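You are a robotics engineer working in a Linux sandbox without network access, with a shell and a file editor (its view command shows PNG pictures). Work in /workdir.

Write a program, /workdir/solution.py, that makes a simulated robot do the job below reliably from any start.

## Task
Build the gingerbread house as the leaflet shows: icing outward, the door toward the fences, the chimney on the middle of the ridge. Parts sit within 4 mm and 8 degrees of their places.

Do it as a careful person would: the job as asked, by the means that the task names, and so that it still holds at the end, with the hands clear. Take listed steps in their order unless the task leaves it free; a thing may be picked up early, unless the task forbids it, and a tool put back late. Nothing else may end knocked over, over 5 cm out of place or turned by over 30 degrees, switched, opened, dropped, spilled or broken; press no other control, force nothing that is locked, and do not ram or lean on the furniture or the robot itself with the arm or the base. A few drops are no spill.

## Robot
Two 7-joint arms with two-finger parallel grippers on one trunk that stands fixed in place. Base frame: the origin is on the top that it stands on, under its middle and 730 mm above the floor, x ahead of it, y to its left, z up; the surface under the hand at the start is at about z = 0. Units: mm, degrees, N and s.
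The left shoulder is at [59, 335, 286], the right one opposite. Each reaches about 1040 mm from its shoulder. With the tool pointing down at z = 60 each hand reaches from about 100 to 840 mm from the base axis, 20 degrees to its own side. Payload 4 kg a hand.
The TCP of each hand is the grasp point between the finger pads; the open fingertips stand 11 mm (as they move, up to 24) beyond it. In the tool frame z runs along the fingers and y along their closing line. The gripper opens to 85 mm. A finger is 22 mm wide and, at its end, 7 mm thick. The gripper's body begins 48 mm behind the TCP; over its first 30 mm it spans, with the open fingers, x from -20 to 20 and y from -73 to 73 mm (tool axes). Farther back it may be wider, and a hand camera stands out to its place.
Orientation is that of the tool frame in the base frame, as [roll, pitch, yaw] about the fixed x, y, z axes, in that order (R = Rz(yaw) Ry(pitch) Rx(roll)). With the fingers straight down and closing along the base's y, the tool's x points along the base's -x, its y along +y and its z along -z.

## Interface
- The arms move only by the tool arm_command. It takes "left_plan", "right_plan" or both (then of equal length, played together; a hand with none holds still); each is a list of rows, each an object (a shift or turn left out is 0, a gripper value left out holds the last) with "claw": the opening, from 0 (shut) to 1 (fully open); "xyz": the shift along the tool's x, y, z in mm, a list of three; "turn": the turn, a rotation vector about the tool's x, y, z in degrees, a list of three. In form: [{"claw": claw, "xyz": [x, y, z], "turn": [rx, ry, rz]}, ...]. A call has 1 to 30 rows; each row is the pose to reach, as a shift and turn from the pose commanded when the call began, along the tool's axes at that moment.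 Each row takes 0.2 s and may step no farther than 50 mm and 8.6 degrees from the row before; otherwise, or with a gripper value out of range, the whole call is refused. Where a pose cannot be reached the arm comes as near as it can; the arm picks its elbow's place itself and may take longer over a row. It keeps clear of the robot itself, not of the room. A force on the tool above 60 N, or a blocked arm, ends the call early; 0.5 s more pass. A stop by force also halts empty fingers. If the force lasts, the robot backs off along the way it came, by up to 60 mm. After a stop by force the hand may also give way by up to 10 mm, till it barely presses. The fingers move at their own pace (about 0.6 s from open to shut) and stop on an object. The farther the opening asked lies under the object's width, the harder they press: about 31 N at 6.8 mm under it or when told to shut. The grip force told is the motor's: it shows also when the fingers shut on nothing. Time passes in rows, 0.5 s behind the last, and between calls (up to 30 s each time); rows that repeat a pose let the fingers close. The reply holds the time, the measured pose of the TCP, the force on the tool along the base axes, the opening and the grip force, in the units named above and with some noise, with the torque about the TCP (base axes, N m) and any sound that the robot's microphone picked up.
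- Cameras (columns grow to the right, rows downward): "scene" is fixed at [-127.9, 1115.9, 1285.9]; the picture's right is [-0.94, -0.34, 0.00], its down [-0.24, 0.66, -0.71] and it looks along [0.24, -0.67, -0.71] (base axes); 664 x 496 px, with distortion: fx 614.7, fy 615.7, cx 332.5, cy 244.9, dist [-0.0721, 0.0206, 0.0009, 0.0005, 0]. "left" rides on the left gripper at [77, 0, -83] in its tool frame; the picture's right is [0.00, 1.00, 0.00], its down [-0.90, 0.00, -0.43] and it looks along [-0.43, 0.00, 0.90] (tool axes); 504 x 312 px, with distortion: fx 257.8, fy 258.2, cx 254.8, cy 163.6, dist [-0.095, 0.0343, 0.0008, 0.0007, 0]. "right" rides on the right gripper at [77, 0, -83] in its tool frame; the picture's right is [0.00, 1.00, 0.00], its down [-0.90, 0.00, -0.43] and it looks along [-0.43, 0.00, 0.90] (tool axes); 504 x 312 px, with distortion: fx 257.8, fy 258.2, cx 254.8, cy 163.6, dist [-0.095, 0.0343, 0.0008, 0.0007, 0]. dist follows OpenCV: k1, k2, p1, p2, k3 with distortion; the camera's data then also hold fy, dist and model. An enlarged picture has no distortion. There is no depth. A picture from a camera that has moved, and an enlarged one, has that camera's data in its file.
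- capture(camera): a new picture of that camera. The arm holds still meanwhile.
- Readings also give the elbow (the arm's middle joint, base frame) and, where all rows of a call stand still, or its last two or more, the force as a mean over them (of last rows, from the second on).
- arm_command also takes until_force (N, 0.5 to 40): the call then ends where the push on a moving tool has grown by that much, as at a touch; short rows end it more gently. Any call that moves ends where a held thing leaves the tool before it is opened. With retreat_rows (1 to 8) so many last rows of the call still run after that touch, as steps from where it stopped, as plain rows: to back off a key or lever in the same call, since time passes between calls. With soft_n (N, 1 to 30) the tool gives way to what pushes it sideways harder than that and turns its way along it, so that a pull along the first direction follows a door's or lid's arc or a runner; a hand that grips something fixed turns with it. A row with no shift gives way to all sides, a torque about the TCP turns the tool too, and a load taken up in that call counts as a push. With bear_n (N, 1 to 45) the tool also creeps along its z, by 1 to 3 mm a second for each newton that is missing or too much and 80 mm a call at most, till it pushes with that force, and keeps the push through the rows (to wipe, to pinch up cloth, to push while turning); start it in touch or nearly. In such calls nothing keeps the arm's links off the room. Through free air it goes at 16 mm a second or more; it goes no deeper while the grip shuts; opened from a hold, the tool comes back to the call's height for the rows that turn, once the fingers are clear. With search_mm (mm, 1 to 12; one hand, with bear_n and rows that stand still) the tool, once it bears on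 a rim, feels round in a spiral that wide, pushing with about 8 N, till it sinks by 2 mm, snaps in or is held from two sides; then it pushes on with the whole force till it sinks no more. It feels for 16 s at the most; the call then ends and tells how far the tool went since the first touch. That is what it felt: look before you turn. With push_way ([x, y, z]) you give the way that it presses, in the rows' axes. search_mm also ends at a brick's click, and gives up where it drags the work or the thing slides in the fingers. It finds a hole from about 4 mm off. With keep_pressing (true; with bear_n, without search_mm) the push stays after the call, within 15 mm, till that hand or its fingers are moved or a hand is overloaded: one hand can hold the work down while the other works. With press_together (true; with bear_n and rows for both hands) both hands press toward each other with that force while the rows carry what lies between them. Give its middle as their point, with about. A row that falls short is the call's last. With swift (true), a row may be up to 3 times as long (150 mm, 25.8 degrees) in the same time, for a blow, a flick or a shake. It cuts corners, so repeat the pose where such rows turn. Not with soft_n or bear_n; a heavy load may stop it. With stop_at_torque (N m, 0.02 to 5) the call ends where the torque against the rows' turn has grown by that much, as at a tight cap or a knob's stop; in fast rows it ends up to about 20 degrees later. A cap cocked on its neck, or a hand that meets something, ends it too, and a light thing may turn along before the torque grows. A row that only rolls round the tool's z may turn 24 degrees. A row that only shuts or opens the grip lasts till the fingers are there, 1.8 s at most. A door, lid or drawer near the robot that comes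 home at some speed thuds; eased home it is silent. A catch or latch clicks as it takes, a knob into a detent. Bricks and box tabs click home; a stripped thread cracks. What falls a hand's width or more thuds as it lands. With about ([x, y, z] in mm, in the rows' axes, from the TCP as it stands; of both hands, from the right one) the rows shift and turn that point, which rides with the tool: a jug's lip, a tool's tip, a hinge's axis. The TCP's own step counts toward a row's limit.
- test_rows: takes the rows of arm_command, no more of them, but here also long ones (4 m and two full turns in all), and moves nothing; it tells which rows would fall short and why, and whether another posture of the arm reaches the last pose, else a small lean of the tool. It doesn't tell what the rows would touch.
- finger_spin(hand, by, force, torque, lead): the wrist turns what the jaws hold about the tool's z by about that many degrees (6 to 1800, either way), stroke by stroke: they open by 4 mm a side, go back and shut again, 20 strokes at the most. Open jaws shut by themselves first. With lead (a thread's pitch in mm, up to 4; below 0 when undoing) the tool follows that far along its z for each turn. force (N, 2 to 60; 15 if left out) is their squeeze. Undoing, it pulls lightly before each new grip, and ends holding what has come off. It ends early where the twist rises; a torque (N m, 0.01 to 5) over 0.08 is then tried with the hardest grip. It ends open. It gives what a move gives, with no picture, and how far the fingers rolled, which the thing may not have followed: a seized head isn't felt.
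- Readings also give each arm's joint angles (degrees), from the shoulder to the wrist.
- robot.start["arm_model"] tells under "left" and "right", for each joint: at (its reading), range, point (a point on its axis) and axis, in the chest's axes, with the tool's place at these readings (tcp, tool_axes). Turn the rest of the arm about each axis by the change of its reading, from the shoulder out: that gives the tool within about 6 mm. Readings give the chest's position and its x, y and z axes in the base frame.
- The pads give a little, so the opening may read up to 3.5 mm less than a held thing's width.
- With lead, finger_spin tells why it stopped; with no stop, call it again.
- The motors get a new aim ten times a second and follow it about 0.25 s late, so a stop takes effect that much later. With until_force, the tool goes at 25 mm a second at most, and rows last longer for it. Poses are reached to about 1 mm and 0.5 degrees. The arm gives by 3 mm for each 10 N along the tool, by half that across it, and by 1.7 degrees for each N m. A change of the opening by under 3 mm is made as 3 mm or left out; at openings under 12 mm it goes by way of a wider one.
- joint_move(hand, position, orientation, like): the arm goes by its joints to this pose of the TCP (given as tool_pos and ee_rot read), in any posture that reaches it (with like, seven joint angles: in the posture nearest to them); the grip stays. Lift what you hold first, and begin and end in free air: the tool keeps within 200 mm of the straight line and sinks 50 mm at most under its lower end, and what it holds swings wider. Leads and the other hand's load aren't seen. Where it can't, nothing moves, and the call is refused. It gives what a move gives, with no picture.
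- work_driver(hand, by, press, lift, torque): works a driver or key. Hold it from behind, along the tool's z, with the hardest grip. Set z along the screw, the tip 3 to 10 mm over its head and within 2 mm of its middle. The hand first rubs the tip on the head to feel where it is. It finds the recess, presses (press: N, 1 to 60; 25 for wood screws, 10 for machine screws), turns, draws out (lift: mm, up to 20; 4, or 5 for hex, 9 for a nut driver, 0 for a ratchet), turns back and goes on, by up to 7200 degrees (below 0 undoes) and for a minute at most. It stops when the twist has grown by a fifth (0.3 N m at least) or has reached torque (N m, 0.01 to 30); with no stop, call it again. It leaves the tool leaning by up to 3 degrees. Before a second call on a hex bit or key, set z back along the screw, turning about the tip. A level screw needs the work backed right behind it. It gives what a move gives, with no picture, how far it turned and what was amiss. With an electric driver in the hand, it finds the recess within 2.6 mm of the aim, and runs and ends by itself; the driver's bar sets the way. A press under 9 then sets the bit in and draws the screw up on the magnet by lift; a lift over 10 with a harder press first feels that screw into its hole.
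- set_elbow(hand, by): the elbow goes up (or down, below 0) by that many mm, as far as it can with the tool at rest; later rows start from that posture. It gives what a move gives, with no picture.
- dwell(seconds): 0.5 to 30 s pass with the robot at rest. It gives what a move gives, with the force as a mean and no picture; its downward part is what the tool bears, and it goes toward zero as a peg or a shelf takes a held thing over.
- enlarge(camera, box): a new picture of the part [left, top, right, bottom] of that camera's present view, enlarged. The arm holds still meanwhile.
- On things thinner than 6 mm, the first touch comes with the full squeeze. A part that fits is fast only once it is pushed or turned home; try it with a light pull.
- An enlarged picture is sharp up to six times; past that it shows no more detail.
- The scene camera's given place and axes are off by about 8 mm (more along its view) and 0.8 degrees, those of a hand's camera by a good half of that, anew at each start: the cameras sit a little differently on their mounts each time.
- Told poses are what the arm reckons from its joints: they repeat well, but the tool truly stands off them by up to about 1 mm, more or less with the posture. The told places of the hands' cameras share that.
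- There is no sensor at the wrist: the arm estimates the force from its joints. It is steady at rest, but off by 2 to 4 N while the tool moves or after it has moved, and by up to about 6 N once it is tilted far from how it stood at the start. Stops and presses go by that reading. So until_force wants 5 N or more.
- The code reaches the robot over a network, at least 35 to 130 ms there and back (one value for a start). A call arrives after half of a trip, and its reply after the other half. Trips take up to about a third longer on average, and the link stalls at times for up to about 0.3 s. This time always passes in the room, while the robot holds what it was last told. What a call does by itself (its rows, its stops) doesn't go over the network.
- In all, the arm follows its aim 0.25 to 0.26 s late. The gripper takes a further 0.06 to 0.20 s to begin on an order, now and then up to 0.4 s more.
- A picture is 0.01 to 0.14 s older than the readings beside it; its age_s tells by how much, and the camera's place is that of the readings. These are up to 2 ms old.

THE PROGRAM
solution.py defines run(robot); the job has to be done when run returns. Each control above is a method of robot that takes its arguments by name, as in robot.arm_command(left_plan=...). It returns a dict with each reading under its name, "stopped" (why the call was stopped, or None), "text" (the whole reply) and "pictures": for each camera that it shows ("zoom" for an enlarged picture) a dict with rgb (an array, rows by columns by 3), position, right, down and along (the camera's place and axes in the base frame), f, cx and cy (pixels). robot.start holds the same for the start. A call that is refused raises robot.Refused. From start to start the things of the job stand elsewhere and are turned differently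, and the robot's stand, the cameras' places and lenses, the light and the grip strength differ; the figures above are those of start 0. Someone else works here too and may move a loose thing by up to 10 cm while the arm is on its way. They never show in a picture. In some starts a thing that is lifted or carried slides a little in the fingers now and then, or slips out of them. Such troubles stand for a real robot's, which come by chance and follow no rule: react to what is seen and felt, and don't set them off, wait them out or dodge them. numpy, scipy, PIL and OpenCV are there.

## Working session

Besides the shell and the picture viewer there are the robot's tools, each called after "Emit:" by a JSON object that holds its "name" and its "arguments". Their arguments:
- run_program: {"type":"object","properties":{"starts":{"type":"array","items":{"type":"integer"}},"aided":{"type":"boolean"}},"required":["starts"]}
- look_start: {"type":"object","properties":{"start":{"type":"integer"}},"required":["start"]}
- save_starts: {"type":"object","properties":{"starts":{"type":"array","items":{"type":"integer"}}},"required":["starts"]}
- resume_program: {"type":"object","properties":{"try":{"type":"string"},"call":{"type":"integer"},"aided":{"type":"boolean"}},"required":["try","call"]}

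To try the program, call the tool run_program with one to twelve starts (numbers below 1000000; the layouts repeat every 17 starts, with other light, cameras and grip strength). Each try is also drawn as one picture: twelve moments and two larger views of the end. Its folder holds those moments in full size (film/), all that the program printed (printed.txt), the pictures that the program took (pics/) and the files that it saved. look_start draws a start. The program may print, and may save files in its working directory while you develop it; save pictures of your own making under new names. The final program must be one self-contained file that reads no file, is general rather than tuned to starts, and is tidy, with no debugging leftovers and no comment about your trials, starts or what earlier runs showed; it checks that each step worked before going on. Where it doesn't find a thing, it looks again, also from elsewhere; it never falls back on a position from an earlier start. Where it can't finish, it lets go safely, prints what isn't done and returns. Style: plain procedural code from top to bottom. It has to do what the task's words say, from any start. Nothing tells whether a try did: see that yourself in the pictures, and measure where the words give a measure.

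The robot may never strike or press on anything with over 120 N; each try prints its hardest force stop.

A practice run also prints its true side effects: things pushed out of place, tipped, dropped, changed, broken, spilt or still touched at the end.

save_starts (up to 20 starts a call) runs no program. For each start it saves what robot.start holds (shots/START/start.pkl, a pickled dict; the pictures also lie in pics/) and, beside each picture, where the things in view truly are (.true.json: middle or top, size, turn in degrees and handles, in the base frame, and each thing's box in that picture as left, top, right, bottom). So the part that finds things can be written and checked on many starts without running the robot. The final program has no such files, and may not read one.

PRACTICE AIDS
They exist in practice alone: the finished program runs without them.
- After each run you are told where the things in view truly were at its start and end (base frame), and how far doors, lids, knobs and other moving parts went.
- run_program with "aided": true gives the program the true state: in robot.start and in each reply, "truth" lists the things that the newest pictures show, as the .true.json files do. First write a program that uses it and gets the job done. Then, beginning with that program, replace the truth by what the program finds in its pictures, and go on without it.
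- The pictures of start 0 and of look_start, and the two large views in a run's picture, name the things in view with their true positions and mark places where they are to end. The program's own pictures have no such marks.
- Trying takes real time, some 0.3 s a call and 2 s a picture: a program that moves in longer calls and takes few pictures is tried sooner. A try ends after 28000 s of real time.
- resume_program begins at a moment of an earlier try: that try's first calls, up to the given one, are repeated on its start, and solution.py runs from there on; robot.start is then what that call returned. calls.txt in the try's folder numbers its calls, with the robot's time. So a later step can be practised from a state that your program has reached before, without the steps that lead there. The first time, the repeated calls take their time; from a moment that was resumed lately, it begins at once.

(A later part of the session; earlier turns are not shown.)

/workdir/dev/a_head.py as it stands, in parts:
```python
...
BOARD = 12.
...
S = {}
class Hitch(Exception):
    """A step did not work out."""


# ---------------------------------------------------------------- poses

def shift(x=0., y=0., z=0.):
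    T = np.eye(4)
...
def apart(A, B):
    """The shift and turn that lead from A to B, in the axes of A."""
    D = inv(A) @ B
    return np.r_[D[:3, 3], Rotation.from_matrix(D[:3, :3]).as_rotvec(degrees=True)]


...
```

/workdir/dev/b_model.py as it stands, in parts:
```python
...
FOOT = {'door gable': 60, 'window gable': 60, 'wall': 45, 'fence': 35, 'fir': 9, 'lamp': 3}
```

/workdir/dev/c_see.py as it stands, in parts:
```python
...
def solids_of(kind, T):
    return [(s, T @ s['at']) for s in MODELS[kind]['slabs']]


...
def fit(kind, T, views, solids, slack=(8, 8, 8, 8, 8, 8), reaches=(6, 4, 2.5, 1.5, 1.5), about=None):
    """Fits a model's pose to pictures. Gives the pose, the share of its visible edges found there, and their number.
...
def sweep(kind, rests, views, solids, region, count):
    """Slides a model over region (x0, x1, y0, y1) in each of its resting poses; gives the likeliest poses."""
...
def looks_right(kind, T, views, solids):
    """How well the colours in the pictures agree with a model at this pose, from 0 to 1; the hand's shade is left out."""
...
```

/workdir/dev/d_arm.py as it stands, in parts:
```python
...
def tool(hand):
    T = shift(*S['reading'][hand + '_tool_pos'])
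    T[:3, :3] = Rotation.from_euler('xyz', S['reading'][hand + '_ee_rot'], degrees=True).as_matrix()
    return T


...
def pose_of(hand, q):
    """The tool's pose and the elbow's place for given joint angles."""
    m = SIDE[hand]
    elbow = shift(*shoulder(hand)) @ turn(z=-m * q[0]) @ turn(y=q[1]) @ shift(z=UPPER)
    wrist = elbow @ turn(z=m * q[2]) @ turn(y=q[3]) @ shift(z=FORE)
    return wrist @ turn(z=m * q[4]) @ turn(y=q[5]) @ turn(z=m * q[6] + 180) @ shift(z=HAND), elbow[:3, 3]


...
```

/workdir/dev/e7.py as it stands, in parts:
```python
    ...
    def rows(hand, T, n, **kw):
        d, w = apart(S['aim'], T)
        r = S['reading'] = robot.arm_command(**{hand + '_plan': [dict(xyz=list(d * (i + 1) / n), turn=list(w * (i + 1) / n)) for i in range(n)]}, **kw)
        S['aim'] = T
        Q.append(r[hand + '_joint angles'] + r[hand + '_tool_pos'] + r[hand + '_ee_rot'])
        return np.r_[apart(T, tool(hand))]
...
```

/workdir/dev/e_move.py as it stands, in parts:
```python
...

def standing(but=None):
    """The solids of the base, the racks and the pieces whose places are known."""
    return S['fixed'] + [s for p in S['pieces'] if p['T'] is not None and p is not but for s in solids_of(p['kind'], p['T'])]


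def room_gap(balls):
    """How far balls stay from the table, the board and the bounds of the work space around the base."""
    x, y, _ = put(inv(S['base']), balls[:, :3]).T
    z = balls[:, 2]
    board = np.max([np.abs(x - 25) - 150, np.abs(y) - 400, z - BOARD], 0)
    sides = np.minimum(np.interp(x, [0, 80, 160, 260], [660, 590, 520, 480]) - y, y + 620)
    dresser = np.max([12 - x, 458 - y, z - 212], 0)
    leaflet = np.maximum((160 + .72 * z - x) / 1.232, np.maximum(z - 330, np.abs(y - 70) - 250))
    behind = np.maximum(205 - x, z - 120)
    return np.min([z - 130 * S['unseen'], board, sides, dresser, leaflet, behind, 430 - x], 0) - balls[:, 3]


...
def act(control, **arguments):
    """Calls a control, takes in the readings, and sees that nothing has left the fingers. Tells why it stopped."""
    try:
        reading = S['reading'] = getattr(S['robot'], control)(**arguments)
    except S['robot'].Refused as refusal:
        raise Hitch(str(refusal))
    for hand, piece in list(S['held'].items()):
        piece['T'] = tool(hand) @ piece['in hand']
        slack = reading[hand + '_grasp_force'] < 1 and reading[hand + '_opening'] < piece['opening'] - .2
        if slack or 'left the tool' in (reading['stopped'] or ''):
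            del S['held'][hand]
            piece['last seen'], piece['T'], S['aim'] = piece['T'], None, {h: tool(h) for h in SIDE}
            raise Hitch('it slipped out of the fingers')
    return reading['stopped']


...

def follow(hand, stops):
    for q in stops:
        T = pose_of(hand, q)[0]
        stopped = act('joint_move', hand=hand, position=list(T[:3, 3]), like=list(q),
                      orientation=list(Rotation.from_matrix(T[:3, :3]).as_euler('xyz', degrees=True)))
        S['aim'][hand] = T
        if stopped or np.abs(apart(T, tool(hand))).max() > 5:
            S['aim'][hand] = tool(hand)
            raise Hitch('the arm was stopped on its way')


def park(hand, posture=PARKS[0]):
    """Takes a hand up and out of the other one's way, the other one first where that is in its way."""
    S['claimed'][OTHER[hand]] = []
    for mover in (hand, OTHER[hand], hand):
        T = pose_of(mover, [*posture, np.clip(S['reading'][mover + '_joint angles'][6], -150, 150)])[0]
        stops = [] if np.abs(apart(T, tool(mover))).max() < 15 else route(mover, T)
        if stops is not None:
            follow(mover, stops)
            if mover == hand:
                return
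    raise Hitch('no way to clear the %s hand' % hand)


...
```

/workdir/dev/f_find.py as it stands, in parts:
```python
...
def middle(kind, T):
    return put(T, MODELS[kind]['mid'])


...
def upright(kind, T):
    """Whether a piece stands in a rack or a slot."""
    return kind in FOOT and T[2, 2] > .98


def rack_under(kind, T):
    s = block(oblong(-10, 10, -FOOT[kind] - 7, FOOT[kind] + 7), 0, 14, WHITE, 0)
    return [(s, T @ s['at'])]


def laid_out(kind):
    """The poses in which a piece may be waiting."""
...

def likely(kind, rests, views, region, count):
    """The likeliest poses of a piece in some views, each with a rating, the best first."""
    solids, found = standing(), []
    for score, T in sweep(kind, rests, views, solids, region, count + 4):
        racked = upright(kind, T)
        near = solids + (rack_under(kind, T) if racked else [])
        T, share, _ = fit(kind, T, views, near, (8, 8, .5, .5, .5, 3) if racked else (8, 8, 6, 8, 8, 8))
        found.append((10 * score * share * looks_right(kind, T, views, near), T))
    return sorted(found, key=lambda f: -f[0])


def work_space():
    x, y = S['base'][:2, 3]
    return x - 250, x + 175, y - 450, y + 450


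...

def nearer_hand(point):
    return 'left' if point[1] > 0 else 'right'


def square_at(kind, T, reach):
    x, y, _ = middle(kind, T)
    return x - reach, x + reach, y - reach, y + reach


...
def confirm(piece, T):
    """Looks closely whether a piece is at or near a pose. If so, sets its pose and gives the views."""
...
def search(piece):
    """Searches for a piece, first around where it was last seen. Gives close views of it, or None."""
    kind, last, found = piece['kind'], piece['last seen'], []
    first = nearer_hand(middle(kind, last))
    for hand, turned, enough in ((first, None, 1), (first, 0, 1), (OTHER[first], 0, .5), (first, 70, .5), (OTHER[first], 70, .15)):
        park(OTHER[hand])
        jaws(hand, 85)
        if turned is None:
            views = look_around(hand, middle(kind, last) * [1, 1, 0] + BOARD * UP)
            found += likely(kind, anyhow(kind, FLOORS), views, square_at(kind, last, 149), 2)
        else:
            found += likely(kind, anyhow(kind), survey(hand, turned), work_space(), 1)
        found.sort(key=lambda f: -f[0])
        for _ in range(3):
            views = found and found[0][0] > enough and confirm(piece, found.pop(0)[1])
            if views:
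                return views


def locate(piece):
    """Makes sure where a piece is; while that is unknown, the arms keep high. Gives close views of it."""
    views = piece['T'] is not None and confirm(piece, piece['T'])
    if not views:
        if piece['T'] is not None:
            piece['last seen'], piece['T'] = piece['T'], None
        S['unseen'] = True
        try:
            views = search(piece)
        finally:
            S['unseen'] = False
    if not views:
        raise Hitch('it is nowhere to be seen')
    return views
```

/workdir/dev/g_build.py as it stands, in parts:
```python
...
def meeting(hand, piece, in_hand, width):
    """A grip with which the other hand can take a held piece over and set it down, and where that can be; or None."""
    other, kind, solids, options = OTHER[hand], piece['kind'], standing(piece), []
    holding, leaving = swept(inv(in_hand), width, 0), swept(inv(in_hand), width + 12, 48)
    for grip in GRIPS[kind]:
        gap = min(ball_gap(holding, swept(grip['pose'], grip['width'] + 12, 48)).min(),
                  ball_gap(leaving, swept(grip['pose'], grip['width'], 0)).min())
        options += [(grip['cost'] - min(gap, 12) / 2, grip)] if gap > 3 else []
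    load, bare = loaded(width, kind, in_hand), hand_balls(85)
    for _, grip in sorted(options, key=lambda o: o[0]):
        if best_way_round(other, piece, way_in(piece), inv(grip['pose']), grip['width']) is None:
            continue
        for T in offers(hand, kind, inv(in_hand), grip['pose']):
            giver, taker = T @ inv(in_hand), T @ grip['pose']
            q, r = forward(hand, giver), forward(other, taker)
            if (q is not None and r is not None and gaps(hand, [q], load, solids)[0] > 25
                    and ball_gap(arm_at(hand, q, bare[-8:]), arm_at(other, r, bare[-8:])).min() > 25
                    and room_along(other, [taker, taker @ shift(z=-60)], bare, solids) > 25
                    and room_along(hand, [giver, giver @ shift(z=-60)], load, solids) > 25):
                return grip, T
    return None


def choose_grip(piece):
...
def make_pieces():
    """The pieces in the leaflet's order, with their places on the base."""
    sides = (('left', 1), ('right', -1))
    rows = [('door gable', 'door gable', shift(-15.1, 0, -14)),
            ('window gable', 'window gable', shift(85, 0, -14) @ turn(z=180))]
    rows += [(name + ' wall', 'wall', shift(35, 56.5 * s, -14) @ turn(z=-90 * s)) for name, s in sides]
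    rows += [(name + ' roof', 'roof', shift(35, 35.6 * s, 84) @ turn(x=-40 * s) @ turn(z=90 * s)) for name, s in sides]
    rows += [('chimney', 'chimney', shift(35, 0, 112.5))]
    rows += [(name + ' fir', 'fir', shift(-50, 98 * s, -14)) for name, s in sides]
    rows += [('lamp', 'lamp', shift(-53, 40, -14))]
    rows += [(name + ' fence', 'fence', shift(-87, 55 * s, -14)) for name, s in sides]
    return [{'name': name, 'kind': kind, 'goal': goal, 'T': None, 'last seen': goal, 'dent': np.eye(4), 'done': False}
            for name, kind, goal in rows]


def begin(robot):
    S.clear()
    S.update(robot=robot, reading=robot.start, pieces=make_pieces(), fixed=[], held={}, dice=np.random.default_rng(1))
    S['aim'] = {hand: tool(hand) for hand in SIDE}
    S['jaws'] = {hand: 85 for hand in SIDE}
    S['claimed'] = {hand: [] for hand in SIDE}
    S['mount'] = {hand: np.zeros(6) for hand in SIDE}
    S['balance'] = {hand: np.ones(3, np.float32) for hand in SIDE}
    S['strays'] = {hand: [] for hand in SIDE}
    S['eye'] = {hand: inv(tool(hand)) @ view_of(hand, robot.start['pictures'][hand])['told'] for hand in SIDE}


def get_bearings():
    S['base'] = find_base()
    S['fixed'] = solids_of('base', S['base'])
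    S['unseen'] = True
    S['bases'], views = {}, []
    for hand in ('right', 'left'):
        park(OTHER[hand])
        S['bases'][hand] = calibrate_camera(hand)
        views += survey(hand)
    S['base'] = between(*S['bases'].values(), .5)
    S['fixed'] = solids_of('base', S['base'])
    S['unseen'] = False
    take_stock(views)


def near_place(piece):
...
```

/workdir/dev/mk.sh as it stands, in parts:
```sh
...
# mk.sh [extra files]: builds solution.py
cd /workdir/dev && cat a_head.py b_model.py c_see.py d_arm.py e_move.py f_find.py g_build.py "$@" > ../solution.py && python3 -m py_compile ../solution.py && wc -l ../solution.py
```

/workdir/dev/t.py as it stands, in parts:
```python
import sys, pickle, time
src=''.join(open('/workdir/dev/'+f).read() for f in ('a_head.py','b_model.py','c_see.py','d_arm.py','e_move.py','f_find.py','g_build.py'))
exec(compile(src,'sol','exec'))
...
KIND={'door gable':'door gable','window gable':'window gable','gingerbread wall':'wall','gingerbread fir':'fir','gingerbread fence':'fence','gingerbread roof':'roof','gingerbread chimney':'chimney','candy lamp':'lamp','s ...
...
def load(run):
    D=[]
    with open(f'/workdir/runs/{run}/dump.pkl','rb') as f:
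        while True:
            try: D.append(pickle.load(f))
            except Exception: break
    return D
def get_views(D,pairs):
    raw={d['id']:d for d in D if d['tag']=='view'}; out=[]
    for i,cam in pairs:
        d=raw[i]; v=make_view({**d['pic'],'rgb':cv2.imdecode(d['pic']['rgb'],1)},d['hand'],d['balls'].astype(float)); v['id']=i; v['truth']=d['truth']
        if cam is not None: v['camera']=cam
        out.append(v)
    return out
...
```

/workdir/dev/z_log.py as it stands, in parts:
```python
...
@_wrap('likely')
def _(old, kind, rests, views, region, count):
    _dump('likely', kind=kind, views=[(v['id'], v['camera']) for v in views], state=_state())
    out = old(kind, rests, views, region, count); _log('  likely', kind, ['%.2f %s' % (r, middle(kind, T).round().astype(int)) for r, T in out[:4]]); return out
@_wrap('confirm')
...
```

```bash
cd /workdir/dev; python3 - <<'E'
s=open('a_head.py').read()
s=s.replace('''    """A step did not work out."""
''','''    """A step did not work out."""


class Refusal(Hitch):
    """The robot has refused a call, and nothing has moved."""
''')
open('a_head.py','w').write(s)
s=open('e_move.py').read()
s=s.replace("raise Hitch(str(refusal))","raise Refusal(str(refusal))")
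old=s[s.index("def follow("):s.index("def park(")]
new='''def follow(hand, stops):
    """Goes through some postures; a leg that the robot refuses is taken in halves."""
    for q in stops:
        now, T = np.array(S['reading'][hand + '_joint angles']), pose_of(hand, q)[0]
        try:
            stopped = act('joint_move', hand=hand, position=list(T[:3, 3]), like=list(q),
                          orientation=list(Rotation.from_matrix(T[:3, :3]).as_euler('xyz', degrees=True)))
        except Refusal:
            if np.abs(q - now).max() < 20:
                raise
            follow(hand, [(now + q) / 2, q])
            continue
        S['aim'][hand] = T
        if stopped or np.abs(apart(T, tool(hand))).max() > 5:
            S['aim'][hand] = tool(hand)
            raise Hitch('the arm was stopped on its way')


'''
s=s.replace(old,new); open('e_move.py','w').write(s)
E
cat > st1.py <<'E'
exec(open('/workdir/dev/t.py').read())
cv2.setNumThreads(1)
for run in sys.argv[1:]:
    D=load(run); d=[d for d in D if d['tag']=='stock'][0]; S.update(d['state']); V=get_views(D,d['views']); rows=[]; t0=time.time()
    truth={}
    for x in D:
        if x['tag']=='piece': break
        if x['tag']=='view':
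            for t in x['truth']:
                if t['name'] in KIND: truth[(KIND[t['name']],t['centre'][1]>0)]=t['centre']
    for k in ('roof', 'wall', 'door gable', 'window gable', 'fir', 'lamp', 'fence', 'chimney'):
        sol=standing(); ps=[p for p in S['pieces'] if p['kind']==k]; good={}
        for i,(sc,T) in enumerate(sweep(k,laid_out(k),V,sol,work_space(),24)):
            r=upright(k,T); near=sol+(rack_under(k,T) if r else [])
            T2,sh,n=fit(k,T,V,near,(8,8,.5,.5,.5,3) if r else (8,8,6,8,8,8)); lk=looks_right(k,T2,V,near)
            e=min([np.linalg.norm(middle(k,T2)-c) for (kk,_),c in truth.items() if kk==k]+[999])
            rows.append((k,i,sc,sh,n,lk,e,middle(k,T2)))
            if e<6: good.setdefault(T2[1,3]>0,T2)
        for p,T in zip(ps,good.values()):
            p['T']=T; S['fixed']=S['fixed']+(rack_under(k,T) if k in FOOT else [])
    pickle.dump(rows,open(f'/tmp/st_{run}.pkl','wb')); print(run,'%.0fs'%(time.time()-t0),flush=True)
E
export OMP_NUM_THREADS=1 OPENBLAS_NUM_THREADS=1
(python3 st1.py 029_start192 029_start209 029_start203 020_start145 020_start73 028_start121 &  python3 st1.py 029_start197 029_start187 028_start90 020_start105 028_start170 028_start182; wait)
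cat > st2.py <<'E'
import pickle,glob,numpy as np
R=[(f[8:-4],)+r for f in sorted(glob.glob('/tmp/st_*.pkl')) for r in pickle.load(open(f,'rb'))]
for k in ('roof', 'wall', 'door gable', 'window gable', 'fir', 'lamp', 'fence', 'chimney'):
    A=[r for r in R if r[1]==k]; T=[r for r in A if r[7]<6]; F=[r for r in A if r[7]>=6]
    f=lambda r:'%s#%d %.2f/%.2f/%.1f'%(r[0][9:],r[2],r[3],r[4],r[6])
    print(k,len(T),'max rank',max(r[2] for r in T)); print('  true ',' | '.join(f(r) for r in sorted(T,key=lambda r:r[3]*r[4]*r[6])[:5]))
    print('  false',' | '.join(f(r)+' e%.0f'%r[7] for r in sorted(F,key=lambda r:-r[3]*r[4]**2*r[6])[:5]))
E
python3 st2.py
```

```text
029_start197 30s
029_start192 32s
029_start187 34s
029_start209 32s
029_start203 31s
028_start90 32s
020_start105 34s
020_start145 35s
028_start170 36s
020_start73 38s
028_start182 37s
028_start121 37s
roof 24 max rank 1
  true  197#0 0.54/0.65/1.0 | 209#0 0.59/0.62/1.0 | 187#1 0.52/0.73/1.0 | 203#1 0.54/0.75/1.0 | 197#1 0.50/0.87/1.0
  false 170#5 0.22/0.47/0.4 e19 | 187#3 0.22/0.44/0.4 e18 | 170#6 0.20/0.41/0.5 e19 | 170#4 0.22/0.40/0.4 e19 | 145#4 0.16/0.59/0.2 e25
wall 24 max rank 11
  true  197#3 0.30/0.50/1.0 | 192#11 0.28/0.58/1.0 | 192#3 0.30/0.63/1.0 | 187#1 0.38/0.55/1.0 | 209#0 0.35/0.65/1.0
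  false 192#0 0.32/0.35/1.0 e242 | 197#15 0.24/0.38/1.0 e41 | 121#7 0.25/0.35/1.0 e41 | 90#4 0.31/0.32/1.0 e239 | 182#21 0.22/0.38/1.0 e40
door gable 12 max rank 0
  true  197#0 0.56/0.52/1.0 | 209#0 0.54/0.70/1.0 | 192#0 0.53/0.72/1.0 | 90#0 0.55/0.75/1.0 | 203#0 0.58/0.74/1.0
  false 197#8 0.21/0.33/1.0 e277 | 197#9 0.20/0.31/1.0 e275 | 73#1 0.35/0.21/1.0 e275 | 192#1 0.35/0.20/1.0 e274 | 73#2 0.33/0.21/1.0 e278
window gable 12 max rank 0
  true  192#0 0.52/0.72/1.0 | 187#0 0.56/0.73/1.0 | 209#0 0.54/0.85/1.0 | 90#0 0.54/0.87/1.0 | 73#0 0.56/0.85/1.0
  false 197#7 0.21/0.33/1.0 e650 | 197#8 0.20/0.31/1.0 e644 | 73#1 0.35/0.21/1.0 e647 | 192#1 0.35/0.20/1.0 e645 | 73#2 0.33/0.21/1.0 e662
fir 24 max rank 1
  true  192#1 0.34/0.26/0.7 | 197#1 0.36/0.32/0.8 | 192#0 0.39/0.30/1.0 | 209#1 0.36/0.33/1.0 | 209#0 0.39/0.32/0.9
  false 170#2 0.21/0.29/1.0 e191 | 197#3 0.14/0.29/1.0 e180 | 105#3 0.12/0.27/1.0 e152 | 203#3 0.22/0.20/1.0 e175 | 105#2 0.16/0.23/1.0 e165
lamp 8 max rank 1
  true  192#1 0.17/0.60/0.8 | 182#0 0.27/0.46/0.9 | 170#0 0.27/0.50/1.0 | 90#1 0.21/0.79/1.0 | 187#0 0.33/0.69/0.9
  false 105#0 0.28/0.44/0.9 e6 | 145#3 0.24/0.44/0.8 e7 | 203#1 0.22/0.42/0.8 e6 | 192#0 0.19/0.35/0.8 e8 | 209#1 0.17/0.37/0.8 e6
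fence 24 max rank 2
  true  192#2 0.33/0.68/1.0 | 182#1 0.30/0.77/1.0 | 209#0 0.38/0.63/1.0 | 145#1 0.32/0.82/1.0 | 197#0 0.33/0.82/1.0
  false 73#3 0.37/0.63/1.0 e15 | 73#2 0.38/0.56/1.0 e13 | 90#1 0.38/0.53/1.0 e13 | 145#2 0.31/0.59/1.0 e13 | 90#4 0.32/0.58/1.0 e15
chimney 13 max rank 3
  true  192#0 0.50/0.63/1.0 | 121#3 0.41/0.79/1.0 | 197#1 0.47/0.72/1.0 | 90#0 0.52/0.70/1.0 | 203#1 0.47/0.81/1.0
  false 73#2 0.33/0.63/1.0 e358 | 90#10 0.29/0.67/1.0 e357 | 192#5 0.33/0.58/1.0 e358 | 170#1 0.35/0.40/1.0 e110 | 187#2 0.38/0.39/1.0 e111
```

```bash
cd /workdir/dev; python3 - <<'E'
s=open('f_find.py').read()
old=s[s.index("def likely("):s.index("def nearer_hand(")]
new='''def likely(kind, rests, views, region):
    """The likeliest poses of a piece in some views, one to a place, each with a rating, the best first."""
    solids, found, kept = standing(), [], []
    for score, T in sweep(kind, rests, views, solids, region, 18):
        racked = upright(kind, T)
        near = solids + (rack_under(kind, T) if racked else [])
        T, share, _ = fit(kind, T, views, near, (8, 8, .5, .5, .5, 3) if racked else (8, 8, 6, 8, 8, 8))
        found.append((10 * score * share * looks_right(kind, T, views, near), T))
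    for rating, T in sorted(found, key=lambda f: -f[0]):
        if all(np.linalg.norm(middle(kind, T) - middle(kind, K)) > 32 for _, K in kept):
            kept.append((rating, T))
    return kept


def work_space():
    x, y = S['base'][:2, 3]
    return x - 250, x + 175, y - 450, y + 450


def found_at(piece, T):
    """Notes a piece's pose, and the rack that it stands in."""
    piece['T'] = T
    if upright(piece['kind'], T) and T[2, 3] < BOARD + 4:
        piece['rack'] = rack_under(piece['kind'], T)


'''
s=s.replace(old,new)
s=s.replace("""            return None
    piece['T'] = T
    return views""","""            return None
    found_at(piece, T)
    return views""")
s=s.replace("square_at(kind, last, 149), 2)","square_at(kind, last, 149))").replace("work_space(), 1)","work_space())")
old=s[s.index("def locate("):]
new='''def locate(piece):
    """Makes sure where a piece is; while that is unknown, the arms keep high. Gives close views of it."""
    views = piece['T'] is not None and confirm(piece, piece['T'])
    if not views:
        if piece['T'] is not None:
            piece['last seen'], piece['T'] = piece['T'], None
        unseen, S['unseen'] = S['unseen'], True
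        try:
            views = search(piece)
        finally:
            S['unseen'] = unseen
    if not views:
        raise Hitch('it is nowhere to be seen')
    return views


def take_stock(views):
    """Gives each piece the pose that the views suggest, of two alike the one on its own side, and checks those in doubt."""
    for kind in ('roof', 'wall', 'door gable', 'window gable', 'fir', 'lamp', 'fence', 'chimney'):
        pieces, found = [p for p in S['pieces'] if p['kind'] == kind], likely(kind, laid_out(kind), views, work_space())
        rival = max([.3] + [rating for rating, _ in found[len(pieces):]])
        chosen = sorted(found[:len(pieces)], key=lambda f: -f[1][1, 3])
        for piece, (_, T) in zip(pieces, chosen):
            found_at(piece, T)
        for piece, (rating, _) in zip(pieces, chosen + [(0, None)] * 2):
            try:
                if rating < 2 * rival:
                    locate(piece)
            except Hitch as hitch:
                print('%s: %s' % (piece['name'], hitch))
'''
s=s.replace(old,new); open('f_find.py','w').write(s)
s=open('e_move.py').read()
old=s[s.index("def standing("):s.index("def room_gap(")]
new='''def standing(but=None):
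    """The solids of the base, the racks and the pieces whose places are known."""
    return (solids_of('base', S['base']) + [s for p in S['pieces'] for s in p['rack']]
            + [s for p in S['pieces'] if p['T'] is not None and p is not but for s in solids_of(p['kind'], p['T'])])


'''
s=s.replace(old,new); open('e_move.py','w').write(s)
s=open('g_build.py').read()
s=s.replace("""    return [{'name': name, 'kind': kind, 'goal': goal, 'T': None, 'last seen': goal, 'dent': np.eye(4), 'done': False}
            for name, kind, goal in rows]""","""    return [{'name': name, 'kind': kind, 'goal': goal, 'T': None, 'last seen': goal, 'rack': [], 'dent': np.eye(4),
             'done': False} for name, kind, goal in rows]""")
s=s.replace("pieces=make_pieces(), fixed=[], held={}","pieces=make_pieces(), held={}")
s=s.replace("    S['fixed'] = solids_of('base', S['base'])\n","")
s=s.replace("""    S['unseen'] = False
    take_stock(views)
""","""    take_stock(views)
    S['unseen'] = False
""")
open('g_build.py','w').write(s)
s=open('z_log.py').read()
s=s.replace("def _(old, kind, rests, views, region, count):","def _(old, kind, rests, views, region):").replace("out = old(kind, rests, views, region, count)","out = old(kind, rests, views, region)")
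open('z_log.py','w').write(s)
E
grep -n "fixed" a_head.py b_model.py c_see.py d_arm.py e_move.py f_find.py g_build.py; ./mk.sh z_log.py; cat mock.py
```

```text
1883 ../solution.py
# kinematic dry run of the planner on the saved layouts (no pictures)
exec(open('/workdir/dev/t.py').read())
import json, glob
class Mock:
    class Refused(Exception): pass
    def __init__(m,s):
        m.start=pickle.load(open(f'/workdir/shots/{s}/start.pkl','rb')); m.r=dict(m.start); m.t=0; m.n=0
    def set(m,hand,T,q):
        m.r=dict(m.r); m.r[hand+'_tool_pos']=list(T[:3,3]); m.r[hand+'_ee_rot']=list(Rotation.from_matrix(T[:3,:3]).as_euler('xyz',degrees=True))
        m.r[hand+'_joint angles']=list(q); m.r[hand+'_elbow']=list(pose_of(hand,q)[1]); m.r['stopped']=None; m.n+=1
        return m.r
    def joint_move(m,hand,position,orientation,like):
        m.t+=.7+np.abs(np.array(like)-m.r[hand+'_joint angles']).max()/19.5
        return m.set(hand,pose_of(hand,like)[0],like)
    def arm_command(m,until_force=None,**k):
        (name,rows),=k.items(); hand=name[:-5]; m.t+=.5+.2*len(rows)
        if 'claw' in rows[0]:
            m.r=dict(m.r); w=rows[0]['claw']*85; c=getattr(m,'width',None)
            m.r[hand+'_opening']=max(w,c-.1) if c and hand==m.hand else w; m.r[hand+'_grasp_force']=20; return m.r
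        T=tool(hand)@shift(*rows[-1]['xyz'])@turn(*rows[-1]['turn']); q=joints_for(hand,T)
        assert q is not None
        return m.set(hand,T,q)
def truth_of(s):
    out={}
    for f in glob.glob(f'/workdir/shots/{s}/pics/*.true.json'):
        for t in json.load(open(f))['things']:
            if t['name'] in KIND: out[(KIND[t['name']],tuple(t['centre']))]=t
    return out
def layout(s):
    tr=truth_of(s); c=[c for k,c in tr if k=='base'][0]; B=shift(c[0],c[1],34); S['base']=B; S['bases']={h:B for h in SIDE}; S['fixed']=solids_of('base',B); S['unseen']=False
    rel={'door gable':(140,270),'window gable':(140,-270),'left wall':(80,260),'right wall':(80,-260),'left fir':(25,320),'right fir':(25,-320),'left fence':(25,210),'right fence':(25,-210),'lamp':(-65,-355)}
    for p in S['pieces']:
        k=p['kind']
        if p['name'] in rel: p['T']=B@shift(*rel[p['name']],-22); S['fixed']+=rack_under(k,p['T'])
        else:
            ts=sorted([t for (kk,c),t in tr.items() if kk==k],key=lambda t:-t['centre'][1])
            if not ts or len(ts)<2 and k=='roof': print('missing',k); ts=ts+[dict(centre=[220,-280 if k=='roof' else 346,25],yaw=0,tilt=0)]
            t=ts[p['name']=='right roof']
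            R=turn(z=t['yaw']+(90 if k=='chimney' else 0))
            if k=='chimney' and t['tilt']>60: R=R@turn(x=90)
            p['T']=shift(*t['centre'])@R@shift(*-MODELS[k]['mid'])
def close_up(hand,kind,T): return {'camera':eye_of(hand,tool(hand))}
def snap(hand,*a): return None
def best_fit(kind,starts,*a,**k): return next(iter(starts)),1.
def still_there(*a): return True
def anchored(v,s): return v
_sq=squeeze
def squeeze(hand,width):
    S['robot'].width,S['robot'].hand=width,hand; return _sq(hand,width)
_lg=let_go
def let_go(hand,width):
    S['robot'].width=None if S['robot'].hand==hand else S['robot'].width; _lg(hand,width)
_cg=choose_grip
def choose_grip(piece):
    r=_cg(piece)
    if r:
        hand,g=r; Z=(piece['T']@g['pose']); S['line']+=' %s %s w%d lean%.0f yaw%.0f room%.0f'%(piece['name'],hand[0],g['width'],angle(g['pose'][:3,2],-UP),np.degrees(np.arctan2(Z[1,0],Z[0,0])),taking(hand,piece,g)[0])
    return r
_pl=place
def place(hand,piece,way):
    _pl(hand,piece,way); S['line']+='/%.0f;'%setting(hand,piece,way,piece['in hand'],piece['width'])[0]
_ho=hand_over
def hand_over(hand,piece):
    g,T=meeting(hand,piece,piece['in hand'],piece['width']); S['line']+=' HANDOVER at %s w%d lean%.0f'%(middle(piece['kind'],T).round(),g['width'],angle(g['pose'][:3,2],-UP)); return _ho(hand,piece)
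_tv=travel
def travel(hand,T):
    try: _tv(hand,T)
    except Hitch:
        why_route(hand,T); raise SystemExit
if __name__=='__main__':
  for s in map(int,sys.argv[1:]):
    r=Mock(s); begin(r); layout(s); t0=time.time(); S['line']=''
    S['unseen']=True
    for hand in ('right','left'):
        park(OTHER[hand])
        for around,rise in ((0, 55), (60, 84), (100, 55), (180, 70), (260, 70)):
            look_along(hand,S['base'][:3,3],around*SIDE[hand],rise,300,[90])
        survey(hand)
    S['unseen']=False
    t1=r.t
    for p in S['pieces']: fit_in(p)
    inspect()
    print('==',s,'sim %.0f+%.0f s, %d moves, cpu %.0f s'%(t1,r.t-t1,r.n,time.time()-t0),[p['name'] for p in S['pieces'] if not p['done']]); print(S['line'])
```

```bash
cd /workdir && ls dev && cat dev/mk.sh && wc -l dev/[a-g]_*.py solution.py && ls runs | tail -5 && cat dev/rep.py
```

```text
a_head.py
b2.py
b3.py
b4.py
b5.py
b6.py
b7.py
b_model.py
base.py
bench.py
c1.py
c2.py
c3.py
c4.py
c_see.py
cen.py
cen2.py
cen3.py
cen4.py
d_arm.py
e1.py
e2.py
e3.py
e4.py
e5.py
e6.py
e7.py
e_move.py
f1.py
f_find.py
g_build.py
g_build_v1.txt
k.py
l10.py
l5.py
l6.py
l7.py
l8.py
l9.py
mk.sh
mkres.py
mo.py
mock.py
mont.py
rect.py
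rep.py
seg.py
show.py
sq.py
st1.py
st2.py
t.py
thick.py
tr.py
v1.py
v2.py
vis.py
x0.py
x1.py
x2.py
x3.py
z_drop.py
z_log.py
z_ref.py
z_sq.py
z_state.py
#!/bin/sh
# mk.sh [extra files]: builds solution.py
cd /workdir/dev && cat a_head.py b_model.py c_see.py d_arm.py e_move.py f_find.py g_build.py "$@" > ../solution.py && python3 -m py_compile ../solution.py && wc -l ../solution.py
    78 dev/a_head.py
   202 dev/b_model.py
   341 dev/c_see.py
    96 dev/d_arm.py
   233 dev/e_move.py
   299 dev/f_find.py
   517 dev/g_build.py
  1883 solution.py
  3649 total
029_start203
029_start209
029_start73
030_start169
031_start169
# short report of a run: rep.py PREFIX
import sys,glob,re
for d in sorted(glob.glob(f'/workdir/runs/{sys.argv[1]}_start*'),key=lambda d:int(d.split('start')[1])):
    L=open(d+'/log.txt').read().split('\n'); name=''; ev=[]; sits=[]
    for l in L:
        p=l.split()
        if len(p)>2 and p[1]=='==': name=' '.join(p[2:p.index('call')])
        if 'HITCH' in l or 'CRASH' in l or 'REFUSED' in l: ev.append('%s[%s] %s'%(name,p[0],' '.join(p[2:])[:40]))
        if re.search(r'sits .* False',l): ev.append('%s[%s] %s'%(name,p[0],' '.join(p[1:])[:42]))
        if re.search(r'sink .* False',l): ev.append('%s[%s] sinkF'%(name,p[0]))
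        if 'confirm False' in l: ev.append('%s[%s] confF'%(name,p[0]))
        if 'heard' in l: ev.append('%s[%s] %s'%(name,p[0],l[l.index('heard'):][:40]))
    print(d.split('/')[-1],L[-2][:60],'|','; '.join(ev))
```

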